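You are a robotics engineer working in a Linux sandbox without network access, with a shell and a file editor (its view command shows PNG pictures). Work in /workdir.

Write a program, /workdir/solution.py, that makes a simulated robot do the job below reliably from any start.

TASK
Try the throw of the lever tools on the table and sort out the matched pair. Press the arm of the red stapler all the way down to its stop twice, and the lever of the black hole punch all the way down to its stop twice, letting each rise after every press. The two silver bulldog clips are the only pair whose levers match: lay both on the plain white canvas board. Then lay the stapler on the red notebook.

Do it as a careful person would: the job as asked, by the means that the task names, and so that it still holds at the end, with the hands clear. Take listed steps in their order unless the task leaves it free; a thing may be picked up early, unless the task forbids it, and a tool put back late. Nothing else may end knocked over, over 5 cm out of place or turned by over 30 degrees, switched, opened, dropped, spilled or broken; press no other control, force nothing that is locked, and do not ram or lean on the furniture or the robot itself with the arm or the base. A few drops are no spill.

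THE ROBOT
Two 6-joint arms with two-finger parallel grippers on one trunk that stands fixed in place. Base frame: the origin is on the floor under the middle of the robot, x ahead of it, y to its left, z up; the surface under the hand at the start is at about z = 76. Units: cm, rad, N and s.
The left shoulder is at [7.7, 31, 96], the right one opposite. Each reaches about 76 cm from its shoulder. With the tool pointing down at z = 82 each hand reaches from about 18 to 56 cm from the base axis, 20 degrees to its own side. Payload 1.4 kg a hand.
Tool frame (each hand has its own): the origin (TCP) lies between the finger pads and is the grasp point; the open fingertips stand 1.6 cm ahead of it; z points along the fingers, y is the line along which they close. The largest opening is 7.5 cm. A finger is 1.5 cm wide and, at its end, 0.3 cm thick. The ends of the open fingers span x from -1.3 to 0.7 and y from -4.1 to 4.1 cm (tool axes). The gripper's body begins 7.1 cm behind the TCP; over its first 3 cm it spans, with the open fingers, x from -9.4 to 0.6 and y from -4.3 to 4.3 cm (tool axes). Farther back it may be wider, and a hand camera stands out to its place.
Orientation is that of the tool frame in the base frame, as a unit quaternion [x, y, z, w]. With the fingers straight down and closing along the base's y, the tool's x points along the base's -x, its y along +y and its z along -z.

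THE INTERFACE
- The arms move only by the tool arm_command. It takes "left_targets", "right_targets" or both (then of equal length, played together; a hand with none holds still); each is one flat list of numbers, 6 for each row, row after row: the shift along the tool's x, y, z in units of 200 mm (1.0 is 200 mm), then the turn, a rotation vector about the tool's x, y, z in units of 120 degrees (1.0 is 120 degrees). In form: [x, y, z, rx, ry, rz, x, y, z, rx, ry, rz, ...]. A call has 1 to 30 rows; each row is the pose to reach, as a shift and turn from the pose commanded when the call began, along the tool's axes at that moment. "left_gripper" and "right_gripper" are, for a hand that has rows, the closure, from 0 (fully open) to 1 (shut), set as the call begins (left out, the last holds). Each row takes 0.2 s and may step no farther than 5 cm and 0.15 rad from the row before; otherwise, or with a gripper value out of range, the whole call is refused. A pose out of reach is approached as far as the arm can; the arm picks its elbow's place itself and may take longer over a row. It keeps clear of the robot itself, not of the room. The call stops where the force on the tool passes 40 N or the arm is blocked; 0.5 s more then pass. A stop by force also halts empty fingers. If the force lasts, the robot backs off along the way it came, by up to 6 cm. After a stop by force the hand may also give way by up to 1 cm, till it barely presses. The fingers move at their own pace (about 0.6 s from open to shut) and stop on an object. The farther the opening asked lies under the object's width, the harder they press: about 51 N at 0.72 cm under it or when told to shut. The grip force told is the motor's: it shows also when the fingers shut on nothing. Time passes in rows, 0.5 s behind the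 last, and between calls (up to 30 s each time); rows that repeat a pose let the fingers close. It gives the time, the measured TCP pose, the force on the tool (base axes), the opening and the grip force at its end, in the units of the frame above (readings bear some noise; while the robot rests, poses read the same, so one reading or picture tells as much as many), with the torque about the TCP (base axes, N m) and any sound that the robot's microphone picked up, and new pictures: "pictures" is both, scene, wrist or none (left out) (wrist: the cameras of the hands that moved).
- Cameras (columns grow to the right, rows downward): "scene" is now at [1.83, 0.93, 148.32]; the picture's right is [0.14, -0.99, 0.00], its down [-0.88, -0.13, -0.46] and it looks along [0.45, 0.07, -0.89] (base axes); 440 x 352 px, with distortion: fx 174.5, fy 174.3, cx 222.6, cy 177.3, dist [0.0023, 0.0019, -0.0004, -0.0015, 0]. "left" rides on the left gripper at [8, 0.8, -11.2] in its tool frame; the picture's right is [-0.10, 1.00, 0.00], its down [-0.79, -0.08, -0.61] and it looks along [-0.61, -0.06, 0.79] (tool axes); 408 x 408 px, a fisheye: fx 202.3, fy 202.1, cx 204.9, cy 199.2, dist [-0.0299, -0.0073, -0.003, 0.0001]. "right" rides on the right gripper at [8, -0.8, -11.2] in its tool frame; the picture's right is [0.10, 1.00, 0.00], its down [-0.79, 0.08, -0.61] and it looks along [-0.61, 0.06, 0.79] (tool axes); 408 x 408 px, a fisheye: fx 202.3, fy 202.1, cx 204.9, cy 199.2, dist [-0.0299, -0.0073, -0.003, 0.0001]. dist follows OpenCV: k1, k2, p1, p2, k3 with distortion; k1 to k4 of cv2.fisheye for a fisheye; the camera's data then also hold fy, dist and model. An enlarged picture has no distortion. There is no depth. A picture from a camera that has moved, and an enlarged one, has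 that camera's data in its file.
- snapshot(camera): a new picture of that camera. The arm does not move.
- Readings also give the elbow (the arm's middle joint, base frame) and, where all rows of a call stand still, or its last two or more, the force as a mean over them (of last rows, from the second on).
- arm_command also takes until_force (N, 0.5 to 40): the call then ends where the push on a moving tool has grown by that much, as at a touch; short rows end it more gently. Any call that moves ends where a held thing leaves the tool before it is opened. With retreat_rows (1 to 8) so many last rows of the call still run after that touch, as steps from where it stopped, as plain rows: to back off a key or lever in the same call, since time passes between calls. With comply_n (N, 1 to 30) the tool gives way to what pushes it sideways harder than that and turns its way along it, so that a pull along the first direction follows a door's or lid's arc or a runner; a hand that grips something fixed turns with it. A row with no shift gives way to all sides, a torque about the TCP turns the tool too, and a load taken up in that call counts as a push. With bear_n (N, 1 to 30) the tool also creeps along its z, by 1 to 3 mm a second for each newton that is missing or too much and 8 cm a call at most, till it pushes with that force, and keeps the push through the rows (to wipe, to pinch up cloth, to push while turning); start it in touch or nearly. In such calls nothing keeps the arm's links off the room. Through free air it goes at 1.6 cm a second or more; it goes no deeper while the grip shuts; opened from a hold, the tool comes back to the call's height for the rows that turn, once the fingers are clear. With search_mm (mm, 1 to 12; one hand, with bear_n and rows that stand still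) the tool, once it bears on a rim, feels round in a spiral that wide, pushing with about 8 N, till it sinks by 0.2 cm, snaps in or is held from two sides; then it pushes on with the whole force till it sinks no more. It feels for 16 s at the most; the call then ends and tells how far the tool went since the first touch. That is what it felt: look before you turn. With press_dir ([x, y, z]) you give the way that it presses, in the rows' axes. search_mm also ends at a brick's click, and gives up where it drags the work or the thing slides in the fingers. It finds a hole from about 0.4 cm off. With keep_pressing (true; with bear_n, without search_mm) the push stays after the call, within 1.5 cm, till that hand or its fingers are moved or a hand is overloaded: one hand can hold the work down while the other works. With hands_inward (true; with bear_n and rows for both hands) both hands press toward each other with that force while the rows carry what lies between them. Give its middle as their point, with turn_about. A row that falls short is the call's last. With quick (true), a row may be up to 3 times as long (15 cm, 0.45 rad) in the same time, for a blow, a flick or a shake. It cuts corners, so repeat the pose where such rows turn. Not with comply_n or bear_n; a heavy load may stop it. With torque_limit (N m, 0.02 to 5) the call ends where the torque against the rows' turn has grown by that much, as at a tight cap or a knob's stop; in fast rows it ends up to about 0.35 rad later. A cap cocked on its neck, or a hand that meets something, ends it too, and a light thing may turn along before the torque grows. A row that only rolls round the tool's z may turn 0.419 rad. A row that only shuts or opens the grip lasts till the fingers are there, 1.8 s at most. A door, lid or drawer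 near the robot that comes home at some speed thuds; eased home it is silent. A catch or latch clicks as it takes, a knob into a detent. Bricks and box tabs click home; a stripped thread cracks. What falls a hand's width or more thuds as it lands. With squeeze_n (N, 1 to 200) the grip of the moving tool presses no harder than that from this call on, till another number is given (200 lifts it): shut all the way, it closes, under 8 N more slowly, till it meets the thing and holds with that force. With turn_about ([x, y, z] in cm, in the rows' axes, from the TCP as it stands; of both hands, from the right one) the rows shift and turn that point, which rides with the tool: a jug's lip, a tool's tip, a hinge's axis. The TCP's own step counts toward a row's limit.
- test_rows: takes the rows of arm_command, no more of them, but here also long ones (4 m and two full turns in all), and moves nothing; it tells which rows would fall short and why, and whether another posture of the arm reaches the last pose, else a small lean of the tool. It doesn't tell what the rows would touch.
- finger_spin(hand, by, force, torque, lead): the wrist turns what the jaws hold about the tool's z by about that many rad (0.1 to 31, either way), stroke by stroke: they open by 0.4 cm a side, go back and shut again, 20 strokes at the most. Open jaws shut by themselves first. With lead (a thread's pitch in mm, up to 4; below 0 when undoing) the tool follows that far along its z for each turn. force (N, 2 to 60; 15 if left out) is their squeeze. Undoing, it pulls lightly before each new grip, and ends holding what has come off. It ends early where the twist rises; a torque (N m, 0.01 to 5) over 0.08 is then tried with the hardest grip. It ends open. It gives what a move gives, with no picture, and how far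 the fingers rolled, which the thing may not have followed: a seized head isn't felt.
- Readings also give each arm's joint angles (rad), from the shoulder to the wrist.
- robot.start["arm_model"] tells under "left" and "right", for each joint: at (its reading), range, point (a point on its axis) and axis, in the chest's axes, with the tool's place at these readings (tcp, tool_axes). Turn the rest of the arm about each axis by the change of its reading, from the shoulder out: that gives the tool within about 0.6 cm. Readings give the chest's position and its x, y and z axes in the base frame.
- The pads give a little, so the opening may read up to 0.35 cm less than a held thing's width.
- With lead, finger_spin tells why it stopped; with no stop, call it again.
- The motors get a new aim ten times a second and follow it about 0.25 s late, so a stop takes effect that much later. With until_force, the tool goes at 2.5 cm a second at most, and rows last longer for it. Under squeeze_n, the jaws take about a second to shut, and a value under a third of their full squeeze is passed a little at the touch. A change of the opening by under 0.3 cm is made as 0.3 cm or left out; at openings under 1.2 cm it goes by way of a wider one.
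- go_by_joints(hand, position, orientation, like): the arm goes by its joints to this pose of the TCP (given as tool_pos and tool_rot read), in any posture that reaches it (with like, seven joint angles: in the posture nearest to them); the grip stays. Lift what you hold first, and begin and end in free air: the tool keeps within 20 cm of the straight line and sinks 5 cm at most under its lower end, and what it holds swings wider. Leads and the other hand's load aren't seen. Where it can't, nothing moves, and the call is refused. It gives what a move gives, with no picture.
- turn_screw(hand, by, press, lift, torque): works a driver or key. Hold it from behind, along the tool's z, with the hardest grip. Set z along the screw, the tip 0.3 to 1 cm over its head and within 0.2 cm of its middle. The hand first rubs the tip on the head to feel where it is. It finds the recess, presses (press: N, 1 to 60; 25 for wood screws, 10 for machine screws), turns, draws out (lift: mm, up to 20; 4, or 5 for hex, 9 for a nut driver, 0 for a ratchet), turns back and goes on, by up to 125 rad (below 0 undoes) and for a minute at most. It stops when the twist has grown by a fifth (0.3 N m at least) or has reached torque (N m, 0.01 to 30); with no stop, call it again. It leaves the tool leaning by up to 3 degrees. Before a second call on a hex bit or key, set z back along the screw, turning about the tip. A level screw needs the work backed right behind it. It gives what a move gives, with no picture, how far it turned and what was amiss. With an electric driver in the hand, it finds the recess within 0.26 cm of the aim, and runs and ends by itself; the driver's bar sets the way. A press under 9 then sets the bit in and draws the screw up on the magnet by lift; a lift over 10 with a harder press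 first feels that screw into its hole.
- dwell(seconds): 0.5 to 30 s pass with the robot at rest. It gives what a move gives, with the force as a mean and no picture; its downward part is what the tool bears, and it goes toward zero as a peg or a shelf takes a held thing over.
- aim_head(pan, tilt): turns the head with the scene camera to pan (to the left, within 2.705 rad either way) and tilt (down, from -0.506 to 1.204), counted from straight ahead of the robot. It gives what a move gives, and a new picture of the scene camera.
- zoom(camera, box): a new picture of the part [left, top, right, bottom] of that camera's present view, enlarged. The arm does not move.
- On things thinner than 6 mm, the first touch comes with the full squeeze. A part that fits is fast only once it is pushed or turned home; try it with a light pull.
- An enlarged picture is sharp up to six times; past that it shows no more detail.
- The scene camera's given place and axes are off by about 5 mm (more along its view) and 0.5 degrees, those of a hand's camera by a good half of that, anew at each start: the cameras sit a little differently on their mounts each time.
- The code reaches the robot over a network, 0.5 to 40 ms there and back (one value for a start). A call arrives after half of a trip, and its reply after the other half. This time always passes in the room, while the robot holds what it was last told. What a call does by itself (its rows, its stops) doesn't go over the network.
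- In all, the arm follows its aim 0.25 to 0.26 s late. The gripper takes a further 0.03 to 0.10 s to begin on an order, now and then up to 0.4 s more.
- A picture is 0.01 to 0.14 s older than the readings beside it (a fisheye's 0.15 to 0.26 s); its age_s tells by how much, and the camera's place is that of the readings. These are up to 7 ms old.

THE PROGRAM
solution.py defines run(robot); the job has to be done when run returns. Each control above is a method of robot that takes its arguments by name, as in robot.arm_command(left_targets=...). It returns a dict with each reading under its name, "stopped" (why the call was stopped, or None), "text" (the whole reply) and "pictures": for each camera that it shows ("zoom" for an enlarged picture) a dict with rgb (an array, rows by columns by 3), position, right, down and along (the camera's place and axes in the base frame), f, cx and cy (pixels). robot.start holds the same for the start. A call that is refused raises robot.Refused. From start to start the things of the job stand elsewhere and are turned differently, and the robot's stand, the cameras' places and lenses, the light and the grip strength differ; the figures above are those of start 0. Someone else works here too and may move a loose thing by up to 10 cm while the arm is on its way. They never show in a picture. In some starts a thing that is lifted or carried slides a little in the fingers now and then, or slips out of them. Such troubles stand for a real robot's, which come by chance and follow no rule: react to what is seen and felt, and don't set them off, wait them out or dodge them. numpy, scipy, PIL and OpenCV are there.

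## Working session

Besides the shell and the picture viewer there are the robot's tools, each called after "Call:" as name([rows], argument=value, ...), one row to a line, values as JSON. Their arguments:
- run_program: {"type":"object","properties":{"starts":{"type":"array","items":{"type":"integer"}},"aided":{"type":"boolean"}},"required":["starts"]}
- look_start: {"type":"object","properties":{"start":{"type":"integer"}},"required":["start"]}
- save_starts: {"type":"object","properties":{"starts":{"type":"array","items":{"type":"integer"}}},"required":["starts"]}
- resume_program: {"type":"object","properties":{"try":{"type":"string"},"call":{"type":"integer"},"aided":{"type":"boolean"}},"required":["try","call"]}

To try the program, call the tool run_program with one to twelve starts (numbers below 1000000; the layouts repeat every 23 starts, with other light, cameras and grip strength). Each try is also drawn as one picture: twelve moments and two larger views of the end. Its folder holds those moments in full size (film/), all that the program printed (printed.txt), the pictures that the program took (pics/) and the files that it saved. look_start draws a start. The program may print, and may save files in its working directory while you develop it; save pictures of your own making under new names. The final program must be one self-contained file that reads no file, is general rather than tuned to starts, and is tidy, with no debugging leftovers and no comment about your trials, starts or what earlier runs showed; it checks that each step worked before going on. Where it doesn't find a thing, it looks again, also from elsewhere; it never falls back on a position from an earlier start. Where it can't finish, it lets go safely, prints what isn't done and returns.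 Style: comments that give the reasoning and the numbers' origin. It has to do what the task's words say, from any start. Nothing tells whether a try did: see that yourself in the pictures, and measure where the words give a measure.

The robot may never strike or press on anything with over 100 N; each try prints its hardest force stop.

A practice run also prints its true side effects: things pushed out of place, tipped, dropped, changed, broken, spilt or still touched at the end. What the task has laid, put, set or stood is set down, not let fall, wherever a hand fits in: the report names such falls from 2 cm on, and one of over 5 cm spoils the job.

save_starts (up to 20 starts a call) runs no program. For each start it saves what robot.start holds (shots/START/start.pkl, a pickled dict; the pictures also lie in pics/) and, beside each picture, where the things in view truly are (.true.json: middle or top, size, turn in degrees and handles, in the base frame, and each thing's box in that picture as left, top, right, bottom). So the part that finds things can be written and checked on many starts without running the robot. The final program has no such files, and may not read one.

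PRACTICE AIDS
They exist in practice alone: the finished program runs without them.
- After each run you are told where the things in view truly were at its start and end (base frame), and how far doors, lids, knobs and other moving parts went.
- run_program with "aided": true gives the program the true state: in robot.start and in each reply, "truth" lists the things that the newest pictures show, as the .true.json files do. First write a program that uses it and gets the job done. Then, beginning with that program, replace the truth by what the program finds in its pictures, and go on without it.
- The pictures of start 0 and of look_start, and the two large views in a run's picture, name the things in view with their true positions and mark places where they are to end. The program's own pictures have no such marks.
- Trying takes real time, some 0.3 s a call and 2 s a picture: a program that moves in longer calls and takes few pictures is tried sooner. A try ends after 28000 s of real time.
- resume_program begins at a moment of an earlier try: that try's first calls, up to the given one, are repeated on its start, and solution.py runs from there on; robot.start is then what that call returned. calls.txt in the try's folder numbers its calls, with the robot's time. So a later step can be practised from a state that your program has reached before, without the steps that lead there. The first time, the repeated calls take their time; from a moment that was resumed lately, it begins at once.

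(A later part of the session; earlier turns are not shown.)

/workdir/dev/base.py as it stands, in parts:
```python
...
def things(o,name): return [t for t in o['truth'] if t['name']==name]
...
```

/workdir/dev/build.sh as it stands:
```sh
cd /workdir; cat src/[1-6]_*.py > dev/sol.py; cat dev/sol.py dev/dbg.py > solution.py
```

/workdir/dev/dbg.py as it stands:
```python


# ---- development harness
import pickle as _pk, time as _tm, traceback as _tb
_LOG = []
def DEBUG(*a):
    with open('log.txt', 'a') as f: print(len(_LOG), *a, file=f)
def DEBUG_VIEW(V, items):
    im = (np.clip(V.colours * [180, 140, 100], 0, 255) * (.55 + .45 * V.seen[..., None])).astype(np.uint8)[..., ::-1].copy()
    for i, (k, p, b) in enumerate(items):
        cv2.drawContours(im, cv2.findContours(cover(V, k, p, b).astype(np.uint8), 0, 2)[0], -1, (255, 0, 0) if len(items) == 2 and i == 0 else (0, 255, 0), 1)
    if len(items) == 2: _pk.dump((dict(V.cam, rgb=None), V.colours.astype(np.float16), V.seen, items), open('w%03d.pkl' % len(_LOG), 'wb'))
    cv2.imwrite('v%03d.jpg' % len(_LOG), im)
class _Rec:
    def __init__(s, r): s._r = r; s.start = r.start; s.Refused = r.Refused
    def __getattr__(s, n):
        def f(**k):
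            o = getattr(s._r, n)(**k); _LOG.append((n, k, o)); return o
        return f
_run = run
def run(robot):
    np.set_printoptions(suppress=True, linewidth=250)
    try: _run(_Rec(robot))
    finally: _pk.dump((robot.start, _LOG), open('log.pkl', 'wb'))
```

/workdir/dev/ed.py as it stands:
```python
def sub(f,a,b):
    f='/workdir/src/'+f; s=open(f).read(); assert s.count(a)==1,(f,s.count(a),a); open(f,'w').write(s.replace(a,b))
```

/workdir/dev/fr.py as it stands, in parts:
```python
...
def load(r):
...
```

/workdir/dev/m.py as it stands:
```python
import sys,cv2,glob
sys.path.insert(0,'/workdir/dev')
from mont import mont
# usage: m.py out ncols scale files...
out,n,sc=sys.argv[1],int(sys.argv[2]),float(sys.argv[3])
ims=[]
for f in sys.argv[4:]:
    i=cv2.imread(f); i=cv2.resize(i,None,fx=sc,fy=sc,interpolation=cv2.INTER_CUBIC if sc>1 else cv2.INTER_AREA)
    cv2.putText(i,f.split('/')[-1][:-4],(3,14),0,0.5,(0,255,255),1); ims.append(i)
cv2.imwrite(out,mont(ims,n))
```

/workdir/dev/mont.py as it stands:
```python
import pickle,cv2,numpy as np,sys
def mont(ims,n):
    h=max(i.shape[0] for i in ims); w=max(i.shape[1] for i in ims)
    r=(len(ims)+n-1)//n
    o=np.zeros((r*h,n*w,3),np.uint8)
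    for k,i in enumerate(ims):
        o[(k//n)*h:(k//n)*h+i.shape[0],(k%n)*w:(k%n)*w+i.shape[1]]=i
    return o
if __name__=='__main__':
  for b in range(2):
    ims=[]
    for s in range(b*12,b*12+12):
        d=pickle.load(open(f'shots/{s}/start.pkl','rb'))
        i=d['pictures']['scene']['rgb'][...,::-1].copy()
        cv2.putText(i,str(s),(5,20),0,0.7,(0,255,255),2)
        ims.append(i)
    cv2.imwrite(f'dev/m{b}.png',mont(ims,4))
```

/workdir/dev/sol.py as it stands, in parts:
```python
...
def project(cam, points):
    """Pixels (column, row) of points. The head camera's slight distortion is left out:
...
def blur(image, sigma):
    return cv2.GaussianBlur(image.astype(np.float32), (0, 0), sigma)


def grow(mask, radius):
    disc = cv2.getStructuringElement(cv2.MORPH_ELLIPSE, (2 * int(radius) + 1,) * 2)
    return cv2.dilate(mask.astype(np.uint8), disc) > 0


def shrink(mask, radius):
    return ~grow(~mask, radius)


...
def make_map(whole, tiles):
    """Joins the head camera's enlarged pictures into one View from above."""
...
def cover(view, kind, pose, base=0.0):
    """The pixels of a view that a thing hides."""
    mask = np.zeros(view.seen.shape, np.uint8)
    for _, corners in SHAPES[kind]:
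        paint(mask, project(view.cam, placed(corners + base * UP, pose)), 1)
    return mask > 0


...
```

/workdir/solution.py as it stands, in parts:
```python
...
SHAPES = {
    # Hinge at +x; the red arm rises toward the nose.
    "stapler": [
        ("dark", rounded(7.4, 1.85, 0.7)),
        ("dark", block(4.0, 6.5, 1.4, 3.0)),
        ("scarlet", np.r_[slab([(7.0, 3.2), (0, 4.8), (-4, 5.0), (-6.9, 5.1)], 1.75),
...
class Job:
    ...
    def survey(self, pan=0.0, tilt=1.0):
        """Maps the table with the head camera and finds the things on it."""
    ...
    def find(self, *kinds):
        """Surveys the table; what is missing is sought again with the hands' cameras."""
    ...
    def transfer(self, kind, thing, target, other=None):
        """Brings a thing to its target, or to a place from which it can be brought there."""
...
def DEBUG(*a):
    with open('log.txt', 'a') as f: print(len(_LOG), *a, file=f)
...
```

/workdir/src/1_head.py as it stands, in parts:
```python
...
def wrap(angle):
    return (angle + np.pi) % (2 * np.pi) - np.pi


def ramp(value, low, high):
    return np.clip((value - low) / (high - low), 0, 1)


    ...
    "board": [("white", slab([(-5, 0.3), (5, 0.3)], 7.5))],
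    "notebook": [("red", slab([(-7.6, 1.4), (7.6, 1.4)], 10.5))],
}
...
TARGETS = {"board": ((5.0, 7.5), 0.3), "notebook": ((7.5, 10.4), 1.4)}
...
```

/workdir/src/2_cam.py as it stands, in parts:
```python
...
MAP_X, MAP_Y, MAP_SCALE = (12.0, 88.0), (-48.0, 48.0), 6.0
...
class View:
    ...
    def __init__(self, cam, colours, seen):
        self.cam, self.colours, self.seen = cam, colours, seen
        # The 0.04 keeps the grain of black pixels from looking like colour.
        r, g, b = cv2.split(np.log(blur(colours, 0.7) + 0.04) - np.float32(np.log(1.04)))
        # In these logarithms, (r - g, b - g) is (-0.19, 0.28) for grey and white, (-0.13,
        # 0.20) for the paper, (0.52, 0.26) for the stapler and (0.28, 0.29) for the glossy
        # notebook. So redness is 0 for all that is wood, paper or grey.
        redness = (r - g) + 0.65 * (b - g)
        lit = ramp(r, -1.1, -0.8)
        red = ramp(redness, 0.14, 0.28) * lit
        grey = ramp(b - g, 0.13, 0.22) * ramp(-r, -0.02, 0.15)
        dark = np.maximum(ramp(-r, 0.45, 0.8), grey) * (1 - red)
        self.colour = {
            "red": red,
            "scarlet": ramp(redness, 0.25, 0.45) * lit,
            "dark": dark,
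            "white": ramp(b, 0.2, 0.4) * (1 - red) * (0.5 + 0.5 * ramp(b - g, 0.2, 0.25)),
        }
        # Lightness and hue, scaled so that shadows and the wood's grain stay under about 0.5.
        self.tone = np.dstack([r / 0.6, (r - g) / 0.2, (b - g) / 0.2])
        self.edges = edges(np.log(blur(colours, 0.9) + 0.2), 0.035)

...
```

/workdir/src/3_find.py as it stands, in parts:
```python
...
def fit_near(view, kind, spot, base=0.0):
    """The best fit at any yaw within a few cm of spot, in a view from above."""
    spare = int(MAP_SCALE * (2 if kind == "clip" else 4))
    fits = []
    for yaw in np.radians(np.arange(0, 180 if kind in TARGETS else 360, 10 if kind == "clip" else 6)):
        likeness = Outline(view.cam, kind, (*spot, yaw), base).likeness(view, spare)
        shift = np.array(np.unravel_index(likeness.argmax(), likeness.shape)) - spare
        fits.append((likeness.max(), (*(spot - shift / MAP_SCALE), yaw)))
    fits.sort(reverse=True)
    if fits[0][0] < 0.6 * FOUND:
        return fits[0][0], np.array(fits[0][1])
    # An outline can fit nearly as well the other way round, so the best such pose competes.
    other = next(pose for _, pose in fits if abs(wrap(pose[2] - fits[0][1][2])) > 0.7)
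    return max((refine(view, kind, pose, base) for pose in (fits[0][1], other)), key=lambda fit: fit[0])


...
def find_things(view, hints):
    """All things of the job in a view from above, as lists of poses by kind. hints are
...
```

```bash
cd /workdir; sh dev/build.sh
cat >> solution.py <<'EOF'

def _run(robot):
    job = Job(robot)
    job.find(*SHAPES)
    try: job.transfer("stapler", job.things["stapler"][0], "notebook")
    except Setback as e: DEBUG("SETBACK", e)
    job.survey()
EOF
```

```text
(no output)
```

Call:
run_program(starts=[60,55,83], aided=true)

```text
start 60: the program ran to its end; ended at 77 s after 40 calls; force stops 0; side effects: none; picture: runs/023_start60/film.png
truly, at the start (base frame, cm): stapler arm middle [41.3, 15.4, 80.2], turned to -0.0 degrees (shut 0.0, open 9.0); hole punch lever middle [41.9, -23.0, 81.8], turned to -0.0 degrees (shut 0.0, open 16.0); bulldog clip middle [28.4, 4.5, 76.8], turned -56.0 degrees; white canvas board middle [42.0, -7.0, 76.2], turned -124.0 degrees; bulldog clip middle [25.9, -5.1, 76.8], turned -31.0 degrees; stapler middle [41.2, 15.5, 77.7], turned -19.0 degrees; spare journal middle [63.7, -14.0, 76.7], turned -170.0 degrees; clip lever middle [26.9, -5.7, 77.3], turned to -31.0 degrees (shut -31.0, open 30.0); hole punch middle [43.0, -23.0, 78.0], turned -90.0 degrees; clip lever middle [29.1, 3.5, 77.3], turned to -31.0 degrees (shut -31.0, open 30.0); wide flat brush middle [59.7, -29.1, 76.7], turned 0.0 degrees; large white paint tube middle [57.8, 61.6, 77.3], turned -91.0 degrees; ribbon offcut middle [57.3, 22.1, 76.2], its own corners [[55.5, 23.8, 76.2], [57.8, 19.9, 76.2], [59.1, 20.5, 76.2], [56.8, 24.3, 76.2]], 100% lying open
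truly, at the end (base frame, cm): stapler arm middle [63.0, -13.2, 81.5], turned to -0.0 degrees (shut 0.0, open 9.0); hole punch lever middle [41.9, -23.0, 81.8], turned to -0.0 degrees (shut 0.0, open 16.0); bulldog clip middle [28.4, 4.5, 76.8], turned -56.0 degrees; white canvas board middle [42.0, -7.0, 76.2], turned -124.0 degrees; bulldog clip middle [25.9, -5.1, 76.8], turned -31.0 degrees; stapler middle [62.9, -13.1, 79.0], turned -50.0 degrees; spare journal middle [63.7, -14.0, 76.7], turned -170.0 degrees; hole punch middle [43.0, -23.0, 78.0], turned -90.0 degrees; ribbon offcut middle [57.3, 22.1, 76.2], its own corners [[55.5, 23.8, 76.2], [57.8, 19.9, 76.2], [59.1, 20.5, 76.2], [56.8, 24.3, 76.2]], 100% lying open; large white paint tube middle [57.8, 61.6, 77.3], turned -91.0 degrees; clip lever middle [26.9, -5.7, 77.3], turned to -31.0 degrees (shut -31.0, open 30.0); clip lever middle [29.1, 3.5, 77.3], turned to -31.0 degrees (shut -31.0, open 30.0); wide flat brush middle [59.7, -29.1, 76.7], turned 0.0 degrees
truly, parts that move: stapler arm turns from 0 (shut) to 9 (open) degrees: -0 at the start, -0 to 0.3 on the way, -0 at the end; hole punch lever turns from 0 (shut) to 16 (open) degrees: -0 at the start, -0 to -0 on the way, -0 at the end; clip lever turns from -31 (shut) to 30 (open) degrees: -31 at the start, -31 to -31 on the way, -31 at the end; clip lever turns from -31 (shut) to 30 (open) degrees: -31 at the start, -31 to -31 on the way, -31 at the end

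start 55: the program crashed; ended at 113 s after 24 calls; force stops 0; side effects: none; picture: runs/023_start55/film.png
truly, at the start (base frame, cm): stapler arm middle [45.7, 23.9, 80.2], turned to -0.0 degrees (shut 0.0, open 9.0); hole punch lever middle [46.9, -13.0, 81.8], turned to -0.0 degrees (shut 0.0, open 16.0); bulldog clip middle [37.9, 14.7, 76.8], turned 127.0 degrees; white canvas board middle [35.2, 5.0, 76.1], turned -24.0 degrees; bulldog clip middle [37.0, -7.2, 76.8], turned -12.0 degrees; stapler middle [45.6, 23.9, 77.6], turned -15.0 degrees; spare journal middle [70.1, 1.2, 76.7], turned 2.0 degrees; clip lever middle [38.2, -7.5, 77.3], turned to -31.0 degrees (shut -31.0, open 30.0); hole punch middle [48.0, -13.0, 78.0], turned -90.0 degrees; clip lever middle [37.2, 15.6, 77.3], turned to -31.0 degrees (shut -31.0, open 30.0)
truly, at the end (base frame, cm): stapler arm middle [45.7, 23.9, 80.2], turned to -0.0 degrees (shut 0.0, open 9.0); hole punch lever middle [46.9, -13.0, 81.8], turned to -0.0 degrees (shut 0.0, open 16.0); bulldog clip middle [37.9, 14.7, 76.8], turned 127.0 degrees; white canvas board middle [35.2, 5.0, 76.1], turned -24.0 degrees; bulldog clip middle [37.0, -7.2, 76.8], turned -12.0 degrees; stapler middle [45.6, 23.9, 77.6], turned -15.0 degrees; spare journal middle [70.1, 1.2, 76.7], turned 2.0 degrees; clip lever middle [37.2, 15.6, 77.3], turned to -31.0 degrees (shut -31.0, open 30.0); clip lever middle [38.2, -7.5, 77.3], turned to -31.0 degrees (shut -31.0, open 30.0); hole punch middle [48.0, -13.0, 78.0], turned -90.0 degrees; ribbon offcut middle [62.3, 32.1, 76.2], its own corners [[60.5, 33.8, 76.2], [62.8, 30.0, 76.2], [64.1, 30.5, 76.2], [61.8, 34.3, 76.2]], 100% lying open
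truly, parts that move: stapler arm turns from 0 (shut) to 9 (open) degrees: -0 at the start, -0 to -0 on the way, -0 at the end; hole punch lever turns from 0 (shut) to 16 (open) degrees: -0 at the start, -0 to -0 on the way, -0 at the end; clip lever turns from -31 (shut) to 30 (open) degrees: -31 at the start, -31 to -31 on the way, -31 at the end; clip lever turns from -31 (shut) to 30 (open) degrees: -31 at the start, -31 to -31 on the way, -31 at the end; wide flat brush bristles turns from -45 (shut) to 45 (open) degrees: 0.1 at the start, 0.1 to 0.1 on the way, 0.1 at the end
Traceback (most recent call last):
  File "solution.py", line 1500, in run
    try: _run(_Rec(robot))
         ~~~~^^^^^^^^^^^^^
  File "solution.py", line 1505, in _run
    job.find(*SHAPES)
    ~~~~~~~~^^^^^^^^^
  File "solution.py", line 1271, in find
    raise Setback("can't find the " + " or the ".join(missing()))
<run_path>.Setback: can't find the notebook

start 83: the program ran to its end; ended at 78 s after 41 calls; force stops 0; side effects: none; picture: runs/023_start83/film.png
truly, at the start (base frame, cm): stapler arm middle [41.3, 15.4, 80.2], turned to -0.0 degrees (shut 0.0, open 9.0); hole punch lever middle [41.9, -23.0, 81.8], turned to -0.0 degrees (shut 0.0, open 16.0); bulldog clip middle [28.4, 4.5, 76.8], turned -56.0 degrees; white canvas board middle [42.0, -7.0, 76.2], turned -124.0 degrees; bulldog clip middle [25.9, -5.1, 76.8], turned -31.0 degrees; stapler middle [41.2, 15.5, 77.7], turned -19.0 degrees; spare journal middle [63.7, -14.0, 76.7], turned -170.0 degrees; clip lever middle [26.9, -5.7, 77.3], turned to -31.0 degrees (shut -31.0, open 30.0); hole punch middle [43.0, -23.0, 78.0], turned -90.0 degrees; clip lever middle [29.1, 3.5, 77.3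], turned to -31.0 degrees (shut -31.0, open 30.0); wide flat brush middle [59.7, -29.1, 76.7], turned 0.0 degrees; large white paint tube middle [57.8, 61.6, 77.3], turned -91.0 degrees; ribbon offcut middle [57.3, 22.1, 76.2], its own corners [[55.5, 23.8, 76.2], [57.8, 19.9, 76.2], [59.1, 20.5, 76.2], [56.8, 24.3, 76.2]], 100% lying open
truly, at the end (base frame, cm): stapler arm middle [63.7, -14.3, 81.5], turned to -0.0 degrees (shut 0.0, open 9.0); hole punch lever middle [41.9, -23.0, 81.8], turned to -0.0 degrees (shut 0.0, open 16.0); bulldog clip middle [28.4, 4.5, 76.8], turned -56.0 degrees; white canvas board middle [42.0, -7.0, 76.2], turned -124.0 degrees; bulldog clip middle [25.9, -5.1, 76.8], turned -31.0 degrees; stapler middle [63.6, -14.2, 79.0], turned -50.0 degrees; spare journal middle [63.7, -14.0, 76.7], turned -170.0 degrees; hole punch middle [43.0, -23.0, 78.0], turned -90.0 degrees; clip lever middle [26.9, -5.7, 77.3], turned to -31.0 degrees (shut -31.0, open 30.0); large white paint tube middle [57.8, 61.6, 77.3], turned -91.0 degrees; ribbon offcut middle [57.3, 22.1, 76.2], its own corners [[55.5, 23.8, 76.2], [57.8, 19.9, 76.2], [59.1, 20.5, 76.2], [56.8, 24.3, 76.2]], 100% lying open; clip lever middle [29.1, 3.5, 77.3], turned to -31.0 degrees (shut -31.0, open 30.0)
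truly, parts that move: stapler arm turns from 0 (shut) to 9 (open) degrees: -0 at the start, -0 to 0.2 on the way, -0 at the end; hole punch lever turns from 0 (shut) to 16 (open) degrees: -0 at the start, -0 to -0 on the way, -0 at the end; clip lever turns from -31 (shut) to 30 (open) degrees: -31 at the start, -31 to -31 on the way, -31 at the end; clip lever turns from -31 (shut) to 30 (open) degrees: -31 at the start, -31 to -31 on the way, -31 at the end
```

```bash
cd /workdir; grep -E "fit notebook|things" runs/023_start55/log.txt | cut -c1-200; ls runs/023_start55/v*; python3 dev/m.py pics/x.jpg 3 0.9 runs/023_start55/v007.jpg runs/023_start55/pics/00[3-4]_scene.png $(ls runs/023_start55/v*.jpg | sed -n 2p) 2>&1 | tail -1; cat dev/t.py
```

```text
7 fit notebook 0.4 [72.97 25.    1.56]
7 fit notebook 0.35 [71.17 -1.33  1.59]
7 fit notebook 0.2 [74.67 24.    2.09]
7 things {'notebook': [], 'board': [[34.17, 5.67, 2.72]], 'hole punch': [[47.17, -12.27, 0.0]], 'stapler': [[44.69, 24.76, 6.03]], 'clip': [[36.91, 15.4, 2.23], [35.98, -6.6, 6.15]]}
16 fit notebook 0.4 [72.73 24.6   1.55]
16 fit notebook 0.36 [70.9  -1.67  1.54]
16 fit notebook 0.22 [74.17 24.5   1.57]
16 things {'notebook': [], 'board': [[34.14, 5.35, 2.74]], 'hole punch': [[47.17, -12.57, 0.0]], 'stapler': [[44.49, 24.4, 6.05]], 'clip': [[36.65, 15.07, 2.23], [35.84, -6.88, 6.11]]}
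17 fit notebook 0.23 [48.67 29.33  1.36]
17 fit notebook 0.19 [70.17 26.5   0.1 ]
17 fit notebook 0.18 [50.67 27.67  1.15]
19 fit notebook 0.37 [46.4  29.86  2.8 ]
19 fit notebook 0.32 [69.67 28.67  0.  ]
19 fit notebook 0.27 [50.   32.83  2.51]
21 fit notebook 0.41 [44.37 29.82  1.31]
21 fit notebook 0.39 [72.37 23.07  1.6 ]
21 fit notebook 0.39 [72.4  23.03  1.59]
23 fit notebook 0.25 [79.33 -0.17  1.68]
23 fit notebook 0.23 [72.33 -1.67  1.57]
runs/023_start55/v007.jpg
runs/023_start55/v016.jpg
import pickle,time,sys,glob
src=''.join(open(f'/workdir/src/{n}.py').read() for n in('1_head','2_cam','3_find'))
L=[]
def DEBUG(*a): L.append(a)
exec(src)
from mont import mont
names={'clip':'bulldog clip','notebook':'spare journal','board':'white canvas board'}
def one(f):
    W,T,tr=pickle.load(open(f,'rb'))
    t0=time.time(); V=make_map(W,T); L.clear(); th=find_things(V,{}); o=f.split('/')[-1][:-4]+f' {time.time()-t0:.0f}s'; crops=[]
    im=(np.clip(V.colours*[180,140,100],0,255)*(.5+.5*V.seen[...,None])).astype(np.uint8)[...,::-1].copy()
    for k in th:
        ts=[t for t in tr if t['name']==names.get(k,k)]; good=[];bad=[0]; used=[]
        for _,kk,l,p in L:
            if kk!=k: continue
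            t=min(ts,key=lambda t:np.hypot(*(p[:2]-t['centre'][:2]))) if ts else None
            if t and np.hypot(*(p[:2]-t['centre'][:2]))<(3 if k=='clip' else 5):
                if t in used: continue
                used.append(t); e=wrap(p[2]-np.radians(t['yaw']+90*(k=='hole punch')))
                if k in TARGETS: e=wrap(2*e)/2
                good.append(f'{l:.2f}'+(f'(!{np.degrees(e):.0f})' if abs(e)>.14 else ''))
            elif t is None or np.hypot(*(p[:2]-t['centre'][:2]))>(4 if k=='clip' else 8): bad.append(l)
            else: continue
            if k=='clip' and len(crops)<4:
                c=im.copy(); cv2.drawContours(c,cv2.findContours(cover(V,k,p).astype(np.uint8),0,2)[0],-1,(0,255,0),1)
                x,y=project(V.cam,[p[0],p[1],77]); c=cv2.resize(cv2.getRectSubPix(c,(54,54),(x,y)),None,fx=2,fy=2,interpolation=cv2.INTER_CUBIC); cv2.putText(c,f'{l:.2f}',(2,12),0,.45,(255,0,0)); crops.append(c)
        o+=f' | {k[:4]} {" ".join(good)}{" MISS" if len(good)<len(ts) else ""} /{max(bad):.2f}'
    return o,crops+[np.zeros((108,108,3),np.uint8)]*(4-len(crops))
if __name__=='__main__':
    from multiprocessing import Pool
    cv2.setNumThreads(1)
    fs=sorted(sum([glob.glob(f'/workdir/dev/surv/{a}.pkl') for a in sys.argv[1:]],[])); C=[]
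    for o,c in Pool(2).imap(one,fs): print(o,flush=True); C+=c
    cv2.imwrite('/workdir/dev/a.png',mont(C,12))
```

View /workdir/pics/x.jpg

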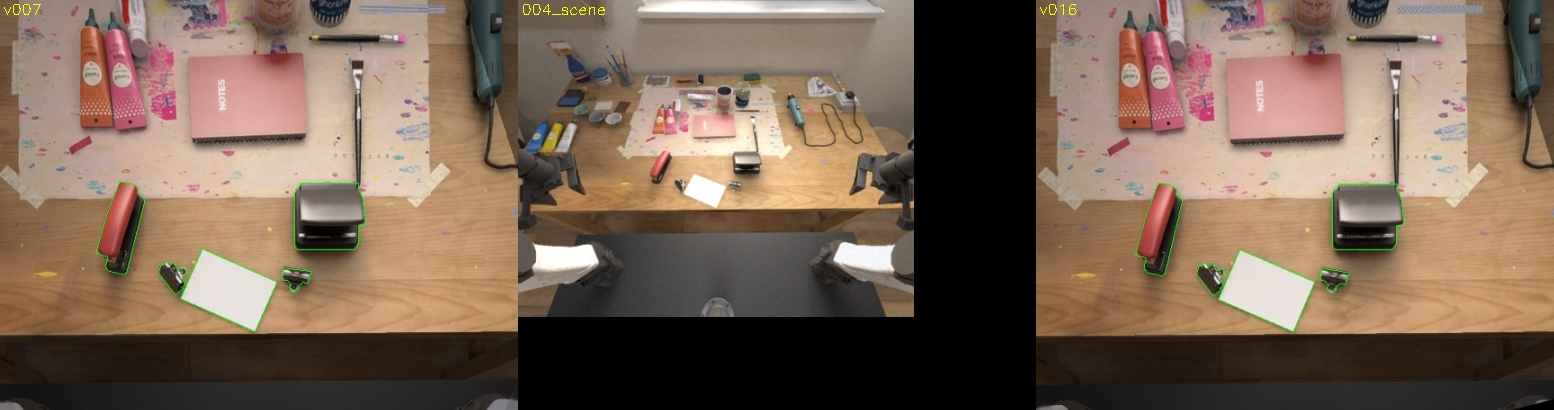

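```bash
cd /workdir; export OMP_NUM_THREADS=1; ls dev/surv | wc -l; ls shots | wc -l; cat dev/data.py; cat > dev/nb.py <<'EOF'
import pickle,sys,glob,os
src=''.join(open(f'/workdir/src/{n}.py').read() for n in('1_head','2_cam','3_find'))
def DEBUG(*a): pass
exec(src)
np.set_printoptions(suppress=True,precision=2,linewidth=200)
st,log=pickle.load(open('/workdir/runs/023_start55/log.pkl','rb'))
i=[j for j,l in enumerate(log) if l[0]=='aim_head'][0]
W=log[i][2]['pictures']['scene']; T=[log[i+k][2]['pictures']['zoom'] for k in range(1,5)]
V=make_map(W,T)
r,g,b=cv2.split(np.log(blur(V.colours,0.7)+0.04)-np.float32(np.log(1.04))); red=(r-g)+.65*(b-g)
for n,p in dict(nb=(66,-4),nb2=(74,6),nb3=(70,8),paper=(58,0),paper2=(70,14),paper3=(70,-14),wood=(40,40),wood2=(45,0),board=(34,5)).items():
    x,y=project(V.cam,(*p,76)).astype(int); s=np.s_[y-4:y+5,x-4:x+5]
    print(n,V.colours[s].mean((0,1)),np.array([(r-g)[s].mean(),(b-g)[s].mean(),red[s].mean()]))
cv2.imwrite('/workdir/pics/x.jpg',np.hstack([np.clip(red*400+60,0,255),V.colour['red']*255]).astype(np.uint8))
EOF
python3 dev/nb.py
```

```text
22
40
# gathers head-camera surveys with truth from all logged runs into dev/surv/*.pkl
import pickle,glob,os,numpy as np
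os.makedirs('/workdir/dev/surv',exist_ok=True)
for f in sorted(glob.glob('/workdir/runs/*/log.pkl')):
    r=f.split('/')[-2]
    if r<'006' or glob.glob(f'/workdir/dev/surv/{r}_*'): continue
    st,lg=pickle.load(open(f,'rb')); last=None
    if 'truth' not in st: continue
    for i,e in enumerate(lg):
        if e[0]=='aim_head' and i+4<len(lg) and all(x[0]=='zoom' for x in lg[i+1:i+5]):
            W=e[-1]['pictures']['scene']; T=[x[-1]['pictures']['zoom'] for x in lg[i+1:i+5]]
            tr={}
            for x in lg[i:i+5]:
                for t in x[-1].get('truth',[]): tr[(t['name'],tuple(t['centre']))]=t
            key=sorted((t['name'],tuple(np.round(t['centre'][:2]))) for t in tr.values() if t['name'] in('bulldog clip','stapler','spare journal','white canvas board'))
            if key!=last: pickle.dump((W,T,list(tr.values())),open(f'/workdir/dev/surv/{r}_{i:03d}.pkl','wb'))
            last=key
nb [1.23 1.18 1.58] [0.04 0.28 0.22]
nb2 [1.15 1.08 1.44] [0.06 0.28 0.24]
nb3 [1.21 1.22 1.65] [-0.01  0.29  0.18]
paper [1.28 1.49 1.85] [-0.15  0.21 -0.01]
paper2 [1.07 1.18 1.48] [-0.1   0.22  0.05]
paper3 [1.16 1.31 1.62] [-0.12  0.21  0.02]
wood [0.81 0.76 0.72] [ 0.06 -0.06  0.02]
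wood2 [1.04 1.05 1.1 ] [-0.01  0.04  0.01]
board [1.3  1.63 2.24] [-0.22  0.31 -0.01]
```

View /workdir/pics/x.jpg

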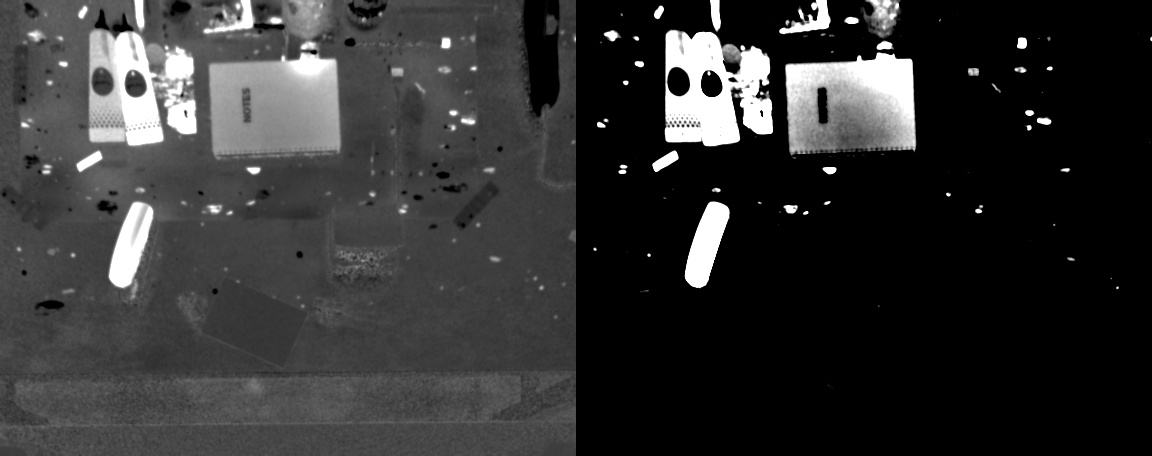

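Call:
save_starts(starts=[200,201,202,203,204,205,206,207,208,209,210,211,212,213,214,215,216,217,218,219])

```text
shots/200: start.pkl, pics/000_scene.true.json, pics/000_right.true.json, pics/000_left.true.json
shots/201: start.pkl, pics/000_scene.true.json, pics/000_right.true.json, pics/000_left.true.json
shots/202: start.pkl, pics/000_scene.true.json, pics/000_right.true.json, pics/000_left.true.json
shots/203: start.pkl, pics/000_scene.true.json, pics/000_right.true.json, pics/000_left.true.json
shots/204: start.pkl, pics/000_scene.true.json, pics/000_right.true.json, pics/000_left.true.json
shots/205: start.pkl, pics/000_scene.true.json, pics/000_right.true.json, pics/000_left.true.json
shots/206: start.pkl, pics/000_scene.true.json, pics/000_right.true.json, pics/000_left.true.json
shots/207: start.pkl, pics/000_scene.true.json, pics/000_right.true.json, pics/000_left.true.json
shots/208: start.pkl, pics/000_scene.true.json, pics/000_right.true.json, pics/000_left.true.json
shots/209: start.pkl, pics/000_scene.true.json, pics/000_right.true.json, pics/000_left.true.json
shots/210: start.pkl, pics/000_scene.true.json, pics/000_right.true.json, pics/000_left.true.json
shots/211: start.pkl, pics/000_scene.true.json, pics/000_right.true.json, pics/000_left.true.json
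shots/212: start.pkl, pics/000_scene.true.json, pics/000_right.true.json, pics/000_left.true.json
shots/213: start.pkl, pics/000_scene.true.json, pics/000_right.true.json, pics/000_left.true.json
shots/214: start.pkl, pics/000_scene.true.json, pics/000_right.true.json, pics/000_left.true.json
shots/215: start.pkl, pics/000_scene.true.json, pics/000_right.true.json, pics/000_left.true.json
shots/216: start.pkl, pics/000_scene.true.json, pics/000_right.true.json, pics/000_left.true.json
shots/217: start.pkl, pics/000_scene.true.json, pics/000_right.true.json, pics/000_left.true.json
shots/218: start.pkl, pics/000_scene.true.json, pics/000_right.true.json, pics/000_left.true.json
shots/219: start.pkl, pics/000_scene.true.json, pics/000_right.true.json, pics/000_left.true.json
```

```bash
cd /workdir; export OMP_NUM_THREADS=1; python3 dev/data.py; ls dev/surv | wc -l; du -sh dev/surv runs; df -h . | tail -1
```

```text
198
439M	dev/surv
3.0G	runs
/dev/vda        252G  4.9G   77G   7% /
```

Call:
save_starts(starts=[220,221,222,223,224,225,226,227,228,229,230,231,232,233,234,235,236,237,238,239])

```text
shots/220: start.pkl, pics/000_scene.true.json, pics/000_right.true.json, pics/000_left.true.json
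shots/221: start.pkl, pics/000_scene.true.json, pics/000_right.true.json, pics/000_left.true.json
shots/222: start.pkl, pics/000_scene.true.json, pics/000_right.true.json, pics/000_left.true.json
shots/223: start.pkl, pics/000_scene.true.json, pics/000_right.true.json, pics/000_left.true.json
shots/224: start.pkl, pics/000_scene.true.json, pics/000_right.true.json, pics/000_left.true.json
shots/225: start.pkl, pics/000_scene.true.json, pics/000_right.true.json, pics/000_left.true.json
shots/226: start.pkl, pics/000_scene.true.json, pics/000_right.true.json, pics/000_left.true.json
shots/227: start.pkl, pics/000_scene.true.json, pics/000_right.true.json, pics/000_left.true.json
shots/228: start.pkl, pics/000_scene.true.json, pics/000_right.true.json, pics/000_left.true.json
shots/229: start.pkl, pics/000_scene.true.json, pics/000_right.true.json, pics/000_left.true.json
shots/230: start.pkl, pics/000_scene.true.json, pics/000_right.true.json, pics/000_left.true.json
shots/231: start.pkl, pics/000_scene.true.json, pics/000_right.true.json, pics/000_left.true.json
shots/232: start.pkl, pics/000_scene.true.json, pics/000_right.true.json, pics/000_left.true.json
shots/233: start.pkl, pics/000_scene.true.json, pics/000_right.true.json, pics/000_left.true.json
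shots/234: start.pkl, pics/000_scene.true.json, pics/000_right.true.json, pics/000_left.true.json
shots/235: start.pkl, pics/000_scene.true.json, pics/000_right.true.json, pics/000_left.true.json
shots/236: start.pkl, pics/000_scene.true.json, pics/000_right.true.json, pics/000_left.true.json
shots/237: start.pkl, pics/000_scene.true.json, pics/000_right.true.json, pics/000_left.true.json
shots/238: start.pkl, pics/000_scene.true.json, pics/000_right.true.json, pics/000_left.true.json
shots/239: start.pkl, pics/000_scene.true.json, pics/000_right.true.json, pics/000_left.true.json
```

Call:
save_starts(starts=[240,241,242,243,244,245,246,247,248,249,250,251,252,253,254,255,256,257,258,259])

```text
shots/240: start.pkl, pics/000_scene.true.json, pics/000_right.true.json, pics/000_left.true.json
shots/241: start.pkl, pics/000_scene.true.json, pics/000_right.true.json, pics/000_left.true.json
shots/242: start.pkl, pics/000_scene.true.json, pics/000_right.true.json, pics/000_left.true.json
shots/243: start.pkl, pics/000_scene.true.json, pics/000_right.true.json, pics/000_left.true.json
shots/244: start.pkl, pics/000_scene.true.json, pics/000_right.true.json, pics/000_left.true.json
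shots/245: start.pkl, pics/000_scene.true.json, pics/000_right.true.json, pics/000_left.true.json
shots/246: start.pkl, pics/000_scene.true.json, pics/000_right.true.json, pics/000_left.true.json
shots/247: start.pkl, pics/000_scene.true.json, pics/000_right.true.json, pics/000_left.true.json
shots/248: start.pkl, pics/000_scene.true.json, pics/000_right.true.json, pics/000_left.true.json
shots/249: start.pkl, pics/000_scene.true.json, pics/000_right.true.json, pics/000_left.true.json
shots/250: start.pkl, pics/000_scene.true.json, pics/000_right.true.json, pics/000_left.true.json
shots/251: start.pkl, pics/000_scene.true.json, pics/000_right.true.json, pics/000_left.true.json
shots/252: start.pkl, pics/000_scene.true.json, pics/000_right.true.json, pics/000_left.true.json
shots/253: start.pkl, pics/000_scene.true.json, pics/000_right.true.json, pics/000_left.true.json
shots/254: start.pkl, pics/000_scene.true.json, pics/000_right.true.json, pics/000_left.true.json
shots/255: start.pkl, pics/000_scene.true.json, pics/000_right.true.json, pics/000_left.true.json
shots/256: start.pkl, pics/000_scene.true.json, pics/000_right.true.json, pics/000_left.true.json
shots/257: start.pkl, pics/000_scene.true.json, pics/000_right.true.json, pics/000_left.true.json
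shots/258: start.pkl, pics/000_scene.true.json, pics/000_right.true.json, pics/000_left.true.json
shots/259: start.pkl, pics/000_scene.true.json, pics/000_right.true.json, pics/000_left.true.json
```

```bash
cd /workdir; export OMP_NUM_THREADS=1; cat > dev/nb.py <<'EOF'
# colour statistics of the notebook, the paper round it, the stapler and the board in the start pictures
import pickle,sys,glob,os,json
src=''.join(open(f'/workdir/src/{n}.py').read() for n in('1_head','2_cam','3_find'))
def DEBUG(*a): pass
exec(src)
np.set_printoptions(suppress=True,precision=2,linewidth=200)
R=[]
for d in sorted(glob.glob('/workdir/shots/*'),key=lambda d:int(d.split('/')[-1])):
    st=pickle.load(open(d+'/start.pkl','rb')); tr={t['name']:t for t in json.load(open(d+'/pics/000_scene.true.json'))['things']}
    V=make_map(st['pictures']['scene'],[])
    r,g,b=cv2.split(np.log(blur(V.colours,0.7)+0.04)-np.float32(np.log(1.04))); red=(r-g)+.65*(b-g)
    if 'spare journal' not in tr or 'white canvas board' not in tr: continue
    def pose(n): return np.array([*tr[n]['centre'][:2],np.radians(tr[n]['yaw'])])
    m=cover(V,'notebook',pose('spare journal')); ring=grow(m,22)&~grow(m,12); bm=shrink(cover(V,'board',pose('white canvas board')),10)
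    R.append([int(d.split('/')[-1]),*np.percentile(red[shrink(m,10)],(25,50)),*np.percentile(red[ring],(50,70)),np.median(b[bm]),np.median((b-g)[bm]),np.median(b[ring]),np.median((b-g)[ring])])
R=np.array(R); print(len(R),'cols: nb25 nb50 paper50 paper70 | board b, b-g | paper b, b-g')
print(R[np.argsort(R[:,2])[:8]]); print(np.percentile(R[:,1:],(0,5,50,95,100),axis=0))
print('board lowest b-g',R[np.argsort(R[:,6])[:4]][:,[0,5,6,7,8]].tolist().__repr__()[:0],R[np.argsort(R[:,6])[:4]][:,[0,5,6,7,8]],R[np.argsort(R[:,5])[:4]][:,[0,5,6,7,8]],sep='\n')
EOF
python3 dev/nb.py
```

```text
100 cols: nb25 nb50 paper50 paper70 | board b, b-g | paper b, b-g
[[209.     0.01   0.03   0.02   0.04  -0.78   0.27   0.04   0.25]
 [225.     0.     0.04   0.02   0.05   0.67   0.24   0.26   0.23]
 [222.     0.02   0.04   0.01   0.02   0.68   0.29  -0.41   0.24]
 [251.     0.01   0.04   0.     0.02   0.58   0.25   0.08   0.21]
 [218.     0.02   0.06   0.01   0.03   0.71   0.34   0.39   0.26]
 [ 36.     0.04   0.08   0.03   0.05   0.77   0.31  -0.86   0.26]
 [  1.     0.03   0.09   0.02   0.04   0.61   0.29   0.46   0.24]
 [ 14.     0.04   0.11   0.03   0.04   0.79   0.34   0.17   0.26]]
[[ 0.    0.03 -0.06 -0.05 -0.78  0.23 -0.87  0.17]
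 [ 0.02  0.08 -0.01  0.01  0.49  0.24 -0.71  0.19]
 [ 0.3   0.43  0.01  0.03  0.71  0.3   0.42  0.23]
 [ 0.63  0.7   0.03  0.05  0.8   0.34  0.6   0.26]
 [ 0.67  0.77  0.05  0.13  0.85  0.36  0.68  0.29]]
board lowest b-g

[[  5.     0.7    0.23   0.56   0.19]
 [242.     0.62   0.24   0.34   0.21]
 [ 28.     0.76   0.24   0.58   0.17]
 [220.     0.5    0.24  -0.05   0.19]]
[[209.    -0.78   0.27   0.04   0.25]
 [235.    -0.65   0.27   0.43   0.19]
 [ 25.    -0.56   0.28  -0.17   0.25]
 [255.    -0.37   0.3    0.27   0.24]]
```

```bash
cd /workdir; export OMP_NUM_THREADS=1; python3 - <<'EOF'
s=open('/workdir/dev/nb.py').read()
s=s[:s.index('    R.append')]+'''    v=red[shrink(m,10)]; x,y=project(V.cam,(*pose('spare journal')[:2],77))
    im=cv2.getRectSubPix((np.clip(V.colours*[170,130,95],0,255)).astype(np.uint8)[...,::-1].copy(),(180,180),(x,y))
    R.append((float(np.percentile(v,75)),d.split('/')[-1],im))
R.sort(key=lambda r:r[0]); from mont import mont
for v,n,im in R: cv2.putText(im,f'{n} {v:.2f}',(2,14),0,.5,(255,0,0))
cv2.imwrite('/workdir/pics/x.jpg',mont([r[2] for r in R[:16]],8))
'''
open('/workdir/dev/nb2.py','w').write(s)
EOF
python3 dev/nb2.py
```

```text
(no output)
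```

View /workdir/pics/x.jpg

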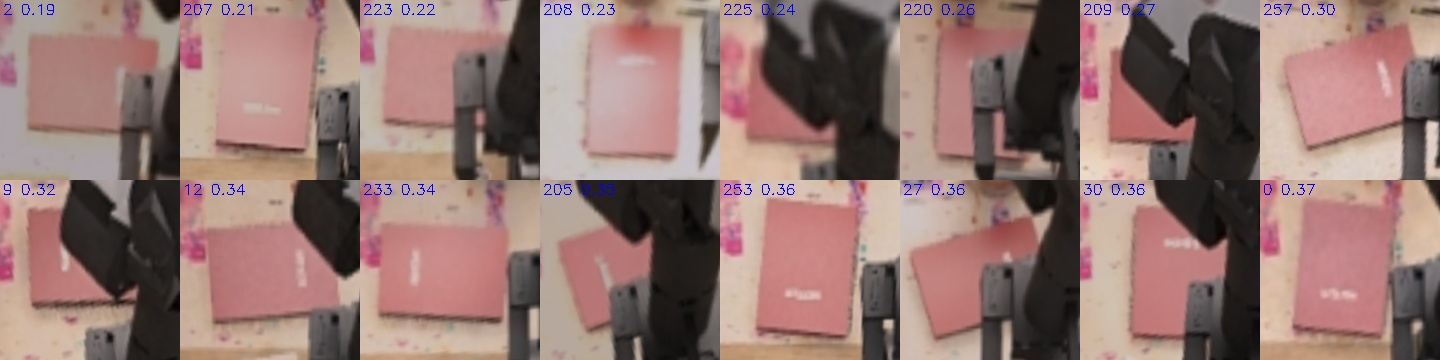

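```bash
cd /workdir; export OMP_NUM_THREADS=1; cat > /tmp/e.py <<'EOF'
import sys,re; sys.path.insert(0,'/workdir/dev')
from ed import sub
sub('1_head.py','"notebook": [("red", slab','"notebook": [("pink", slab')
sub('2_cam.py','''        # 0.20) for the paper, (0.52, 0.26) for the stapler and (0.28, 0.29) for the glossy
        # notebook. So redness is 0 for all that is wood, paper or grey.''','''        # 0.20) for the paper and (0.52, 0.26) for the stapler. So redness is within 0.05 of 0
        # for all that is wood, paper or grey. The glossy notebook has 0.7, but only 0.1 where
        # it mirrors the light.''')
sub('2_cam.py','''        grey = ramp(b - g''','''        pink = ramp(blur(redness, 1.0), 0.055, 0.125) * lit
        grey = ramp(b - g''')
sub('2_cam.py','''            "red": red,
''','''            "red": red,
            "pink": pink,
''')
sub('2_cam.py','''ramp(b, 0.2, 0.4) * (1 - red)''','''ramp(b, 0.2, 0.4) * (1 - pink)''')
sub('3_find.py','''spare = int(MAP_SCALE * (2 if kind == "clip" else 4))''','''spare = int(MAP_SCALE * {"clip": 2, "notebook": 8}.get(kind, 4))''')
EOF
python3 /tmp/e.py; sh dev/build.sh; cat > dev/t4.py <<'EOF'
# finder on start pictures (s) or logged surveys (v): lowest true scores and highest false ones
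import pickle,sys,glob,os,json
src=''.join(open(f'/workdir/src/{n}.py').read() for n in('1_head','2_cam','3_find'))
L=[]
def DEBUG(*a): L.append(a)
exec(src)
from mont import mont
names={'clip':'bulldog clip','notebook':'spare journal','board':'white canvas board'}
def items(mode):
    if mode=='s':
        for d in sorted(glob.glob('/workdir/shots/*')):
            yield d.split('/')[-1],pickle.load(open(d+'/start.pkl','rb'))['pictures']['scene'],[],json.load(open(d+'/pics/000_scene.true.json'))['things']
    else:
        seen={}
        for f in sorted(glob.glob('/workdir/dev/surv/*.pkl')): seen.setdefault(f.split('_')[1],[]).append(f)
        for n,fs in seen.items():
            for f in {fs[0],fs[-1]}: yield (f.split('/')[-1][4:-4].replace('start',''),*pickle.load(open(f,'rb')))
G={k:[] for k in SHAPES}; B={k:[] for k in SHAPES}
for name,W,T,tr in items(sys.argv[1]):
    V=make_map(W,T); L.clear(); th=find_things(V,{})
    im=(np.clip(V.colours*[170,130,95],0,255)).astype(np.uint8)[...,::-1].copy()
    for k in th:
        ts=[t for t in tr if t['name']==names.get(k,k)]
        for t in ts:
            def ok(p):
                e=wrap(p[2]-np.radians(t['yaw']+90*(k=='hole punch'))); e=wrap(2*e)/2 if k in TARGETS else e
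                return np.hypot(*(p[:2]-t['centre'][:2]))<2.6 and abs(e)<.25
            l=max([l for _,kk,l,p in L if kk==k and ok(p)],default=0)
            x,y=project(V.cam,t['centre']); z=2 if k=='clip' else 1
            c=cv2.resize(cv2.getRectSubPix(im,(150//z,150//z),(x,y)),(150,150)); cv2.putText(c,f'{name} {l:.2f}',(2,14),0,.5,(255,0,0))
            G[k].append((l,name,c))
        if len(ts)==(2 if k=='clip' else 1): B[k]+=[(l,name) for _,kk,l,p in L if kk==k and min(np.hypot(*(p[:2]-t['centre'][:2])) for t in ts)>(4 if k=='clip' else 8)]
C=[]
for k in G:
    G[k].sort(key=lambda g:g[0]); print(k,len(G[k]),[g[:2] for g in G[k][:6]],'false',sorted(B[k])[::-1][:3]); C+=[g[2] for g in G[k][:10]]
cv2.imwrite('/workdir/pics/x.jpg',mont(C,10))
EOF
time python3 dev/t4.py v
```

```text
Still running in the background as job /tmp/bash_jobs.1000/c51a35907aad (pid 5886).
```

```bash
cd /workdir; export OMP_NUM_THREADS=1; time python3 dev/t4.py s
```

```text
Still running in the background as job /tmp/bash_jobs.1000/76af82e4e08b (pid 5909).
```

View /workdir/pics/x.jpg

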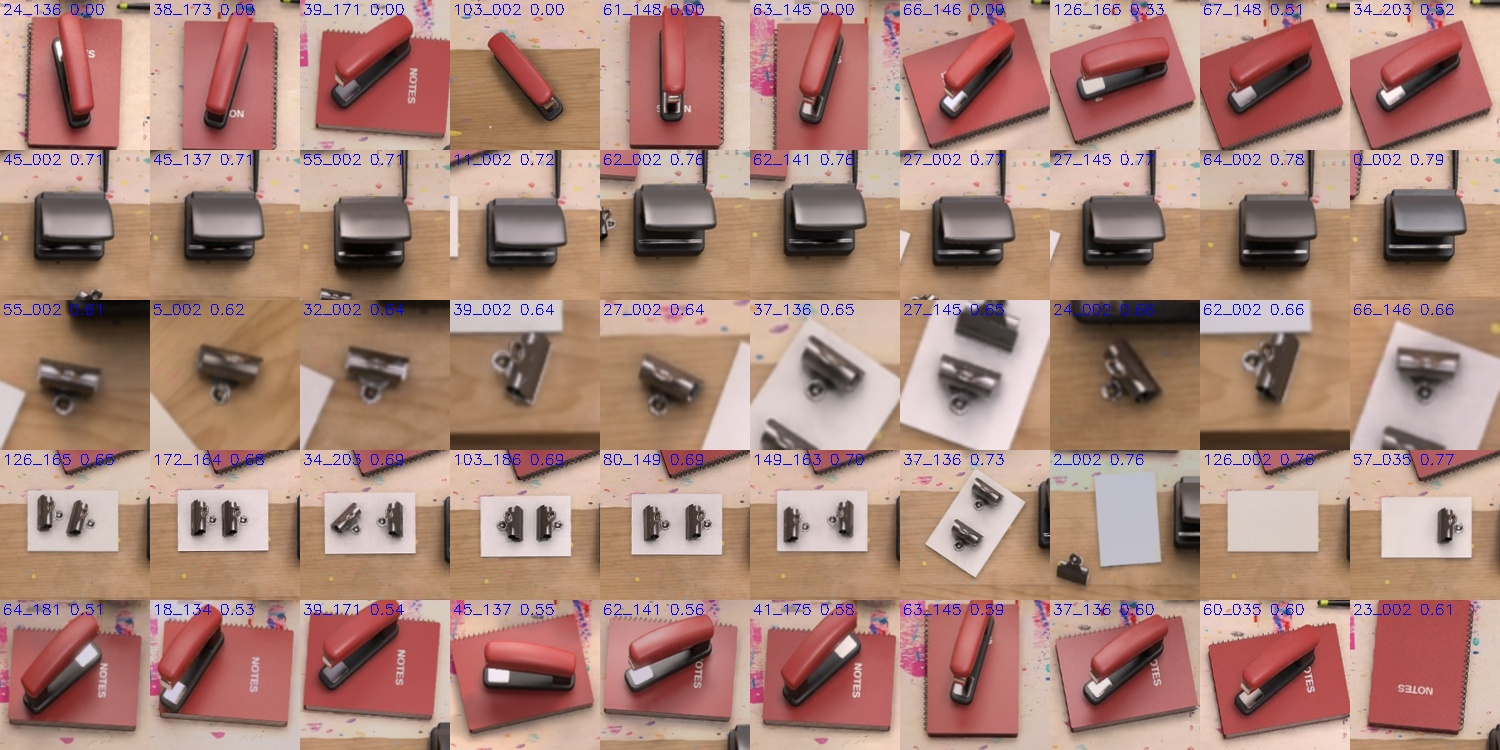

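```bash
cat /tmp/bash_jobs.1000/c51a35907aad/stdout /tmp/bash_jobs.1000/c51a35907aad/stderr | cut -c1-400; cd /workdir; export OMP_NUM_THREADS=1; cat > /tmp/o.py <<'EOF'
import pickle,sys,glob
src=''.join(open(f'/workdir/src/{n}.py').read() for n in('1_head','2_cam','3_find'))
def DEBUG(*a):
    if a[1] in sys.argv[2:]: print(*a[1:])
exec(src)
W,T,tr=pickle.load(open(sorted(glob.glob(f'/workdir/dev/surv/*{sys.argv[1]}*'))[0],'rb')); V=make_map(W,T); find_things(V,{})
print([(t['centre'],t['yaw']) for t in tr if t['name']=='stapler'])
EOF
python3 /tmp/o.py start103_002 stapler
```

```text
stapler 67 [(0, '24_136'), (0, '38_173'), (0, '39_171'), (0, '103_002'), (0, '61_148'), (0, '63_145')] false [(0.54, '172_164'), (0.53, '67_148'), (0.53, '34_203')]
hole punch 62 [(0.71, '45_002'), (0.71, '45_137'), (0.71, '55_002'), (0.72, '11_002'), (0.76, '62_002'), (0.76, '62_141')] false [(0.47, '62_141'), (0.47, '62_002'), (0.46, '60_002')]
clip 134 [(0.61, '55_002'), (0.62, '5_002'), (0.64, '32_002'), (0.64, '39_002'), (0.64, '27_002'), (0.65, '37_136')] false [(0.54, '41_175'), (0.54, '18_002'), (0.53, '7_002')]
board 67 [(0.65, '126_165'), (0.68, '172_164'), (0.69, '34_203'), (0.69, '103_186'), (0.69, '80_149'), (0.7, '149_163')] false [(0.68, '39_171'), (0.53, '23_002'), (0.5, '18_134')]
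notebook 67 [(0.51, '64_181'), (0.53, '18_134'), (0.54, '39_171'), (0.55, '45_137'), (0.56, '62_141'), (0.58, '41_175')] false [(0.47, '39_002'), (0.46, '39_171'), (0.45, '23_002')]

real	10m50.714s
user	10m48.139s
sys	0m0.474s
stapler 0.5 [51.47  1.45  0.33]
stapler 0.41 [61.55 17.74  3.36]
stapler 0.29 [ 57.33 -13.17   3.56]
stapler 0.25 [66.83 19.    0.21]
stapler 0.25 [57.17 -1.83  5.13]
stapler 0.11 [ 61.17 -11.83   3.56]
[([36.9, 20.3, 77.7], 39.0)]
```

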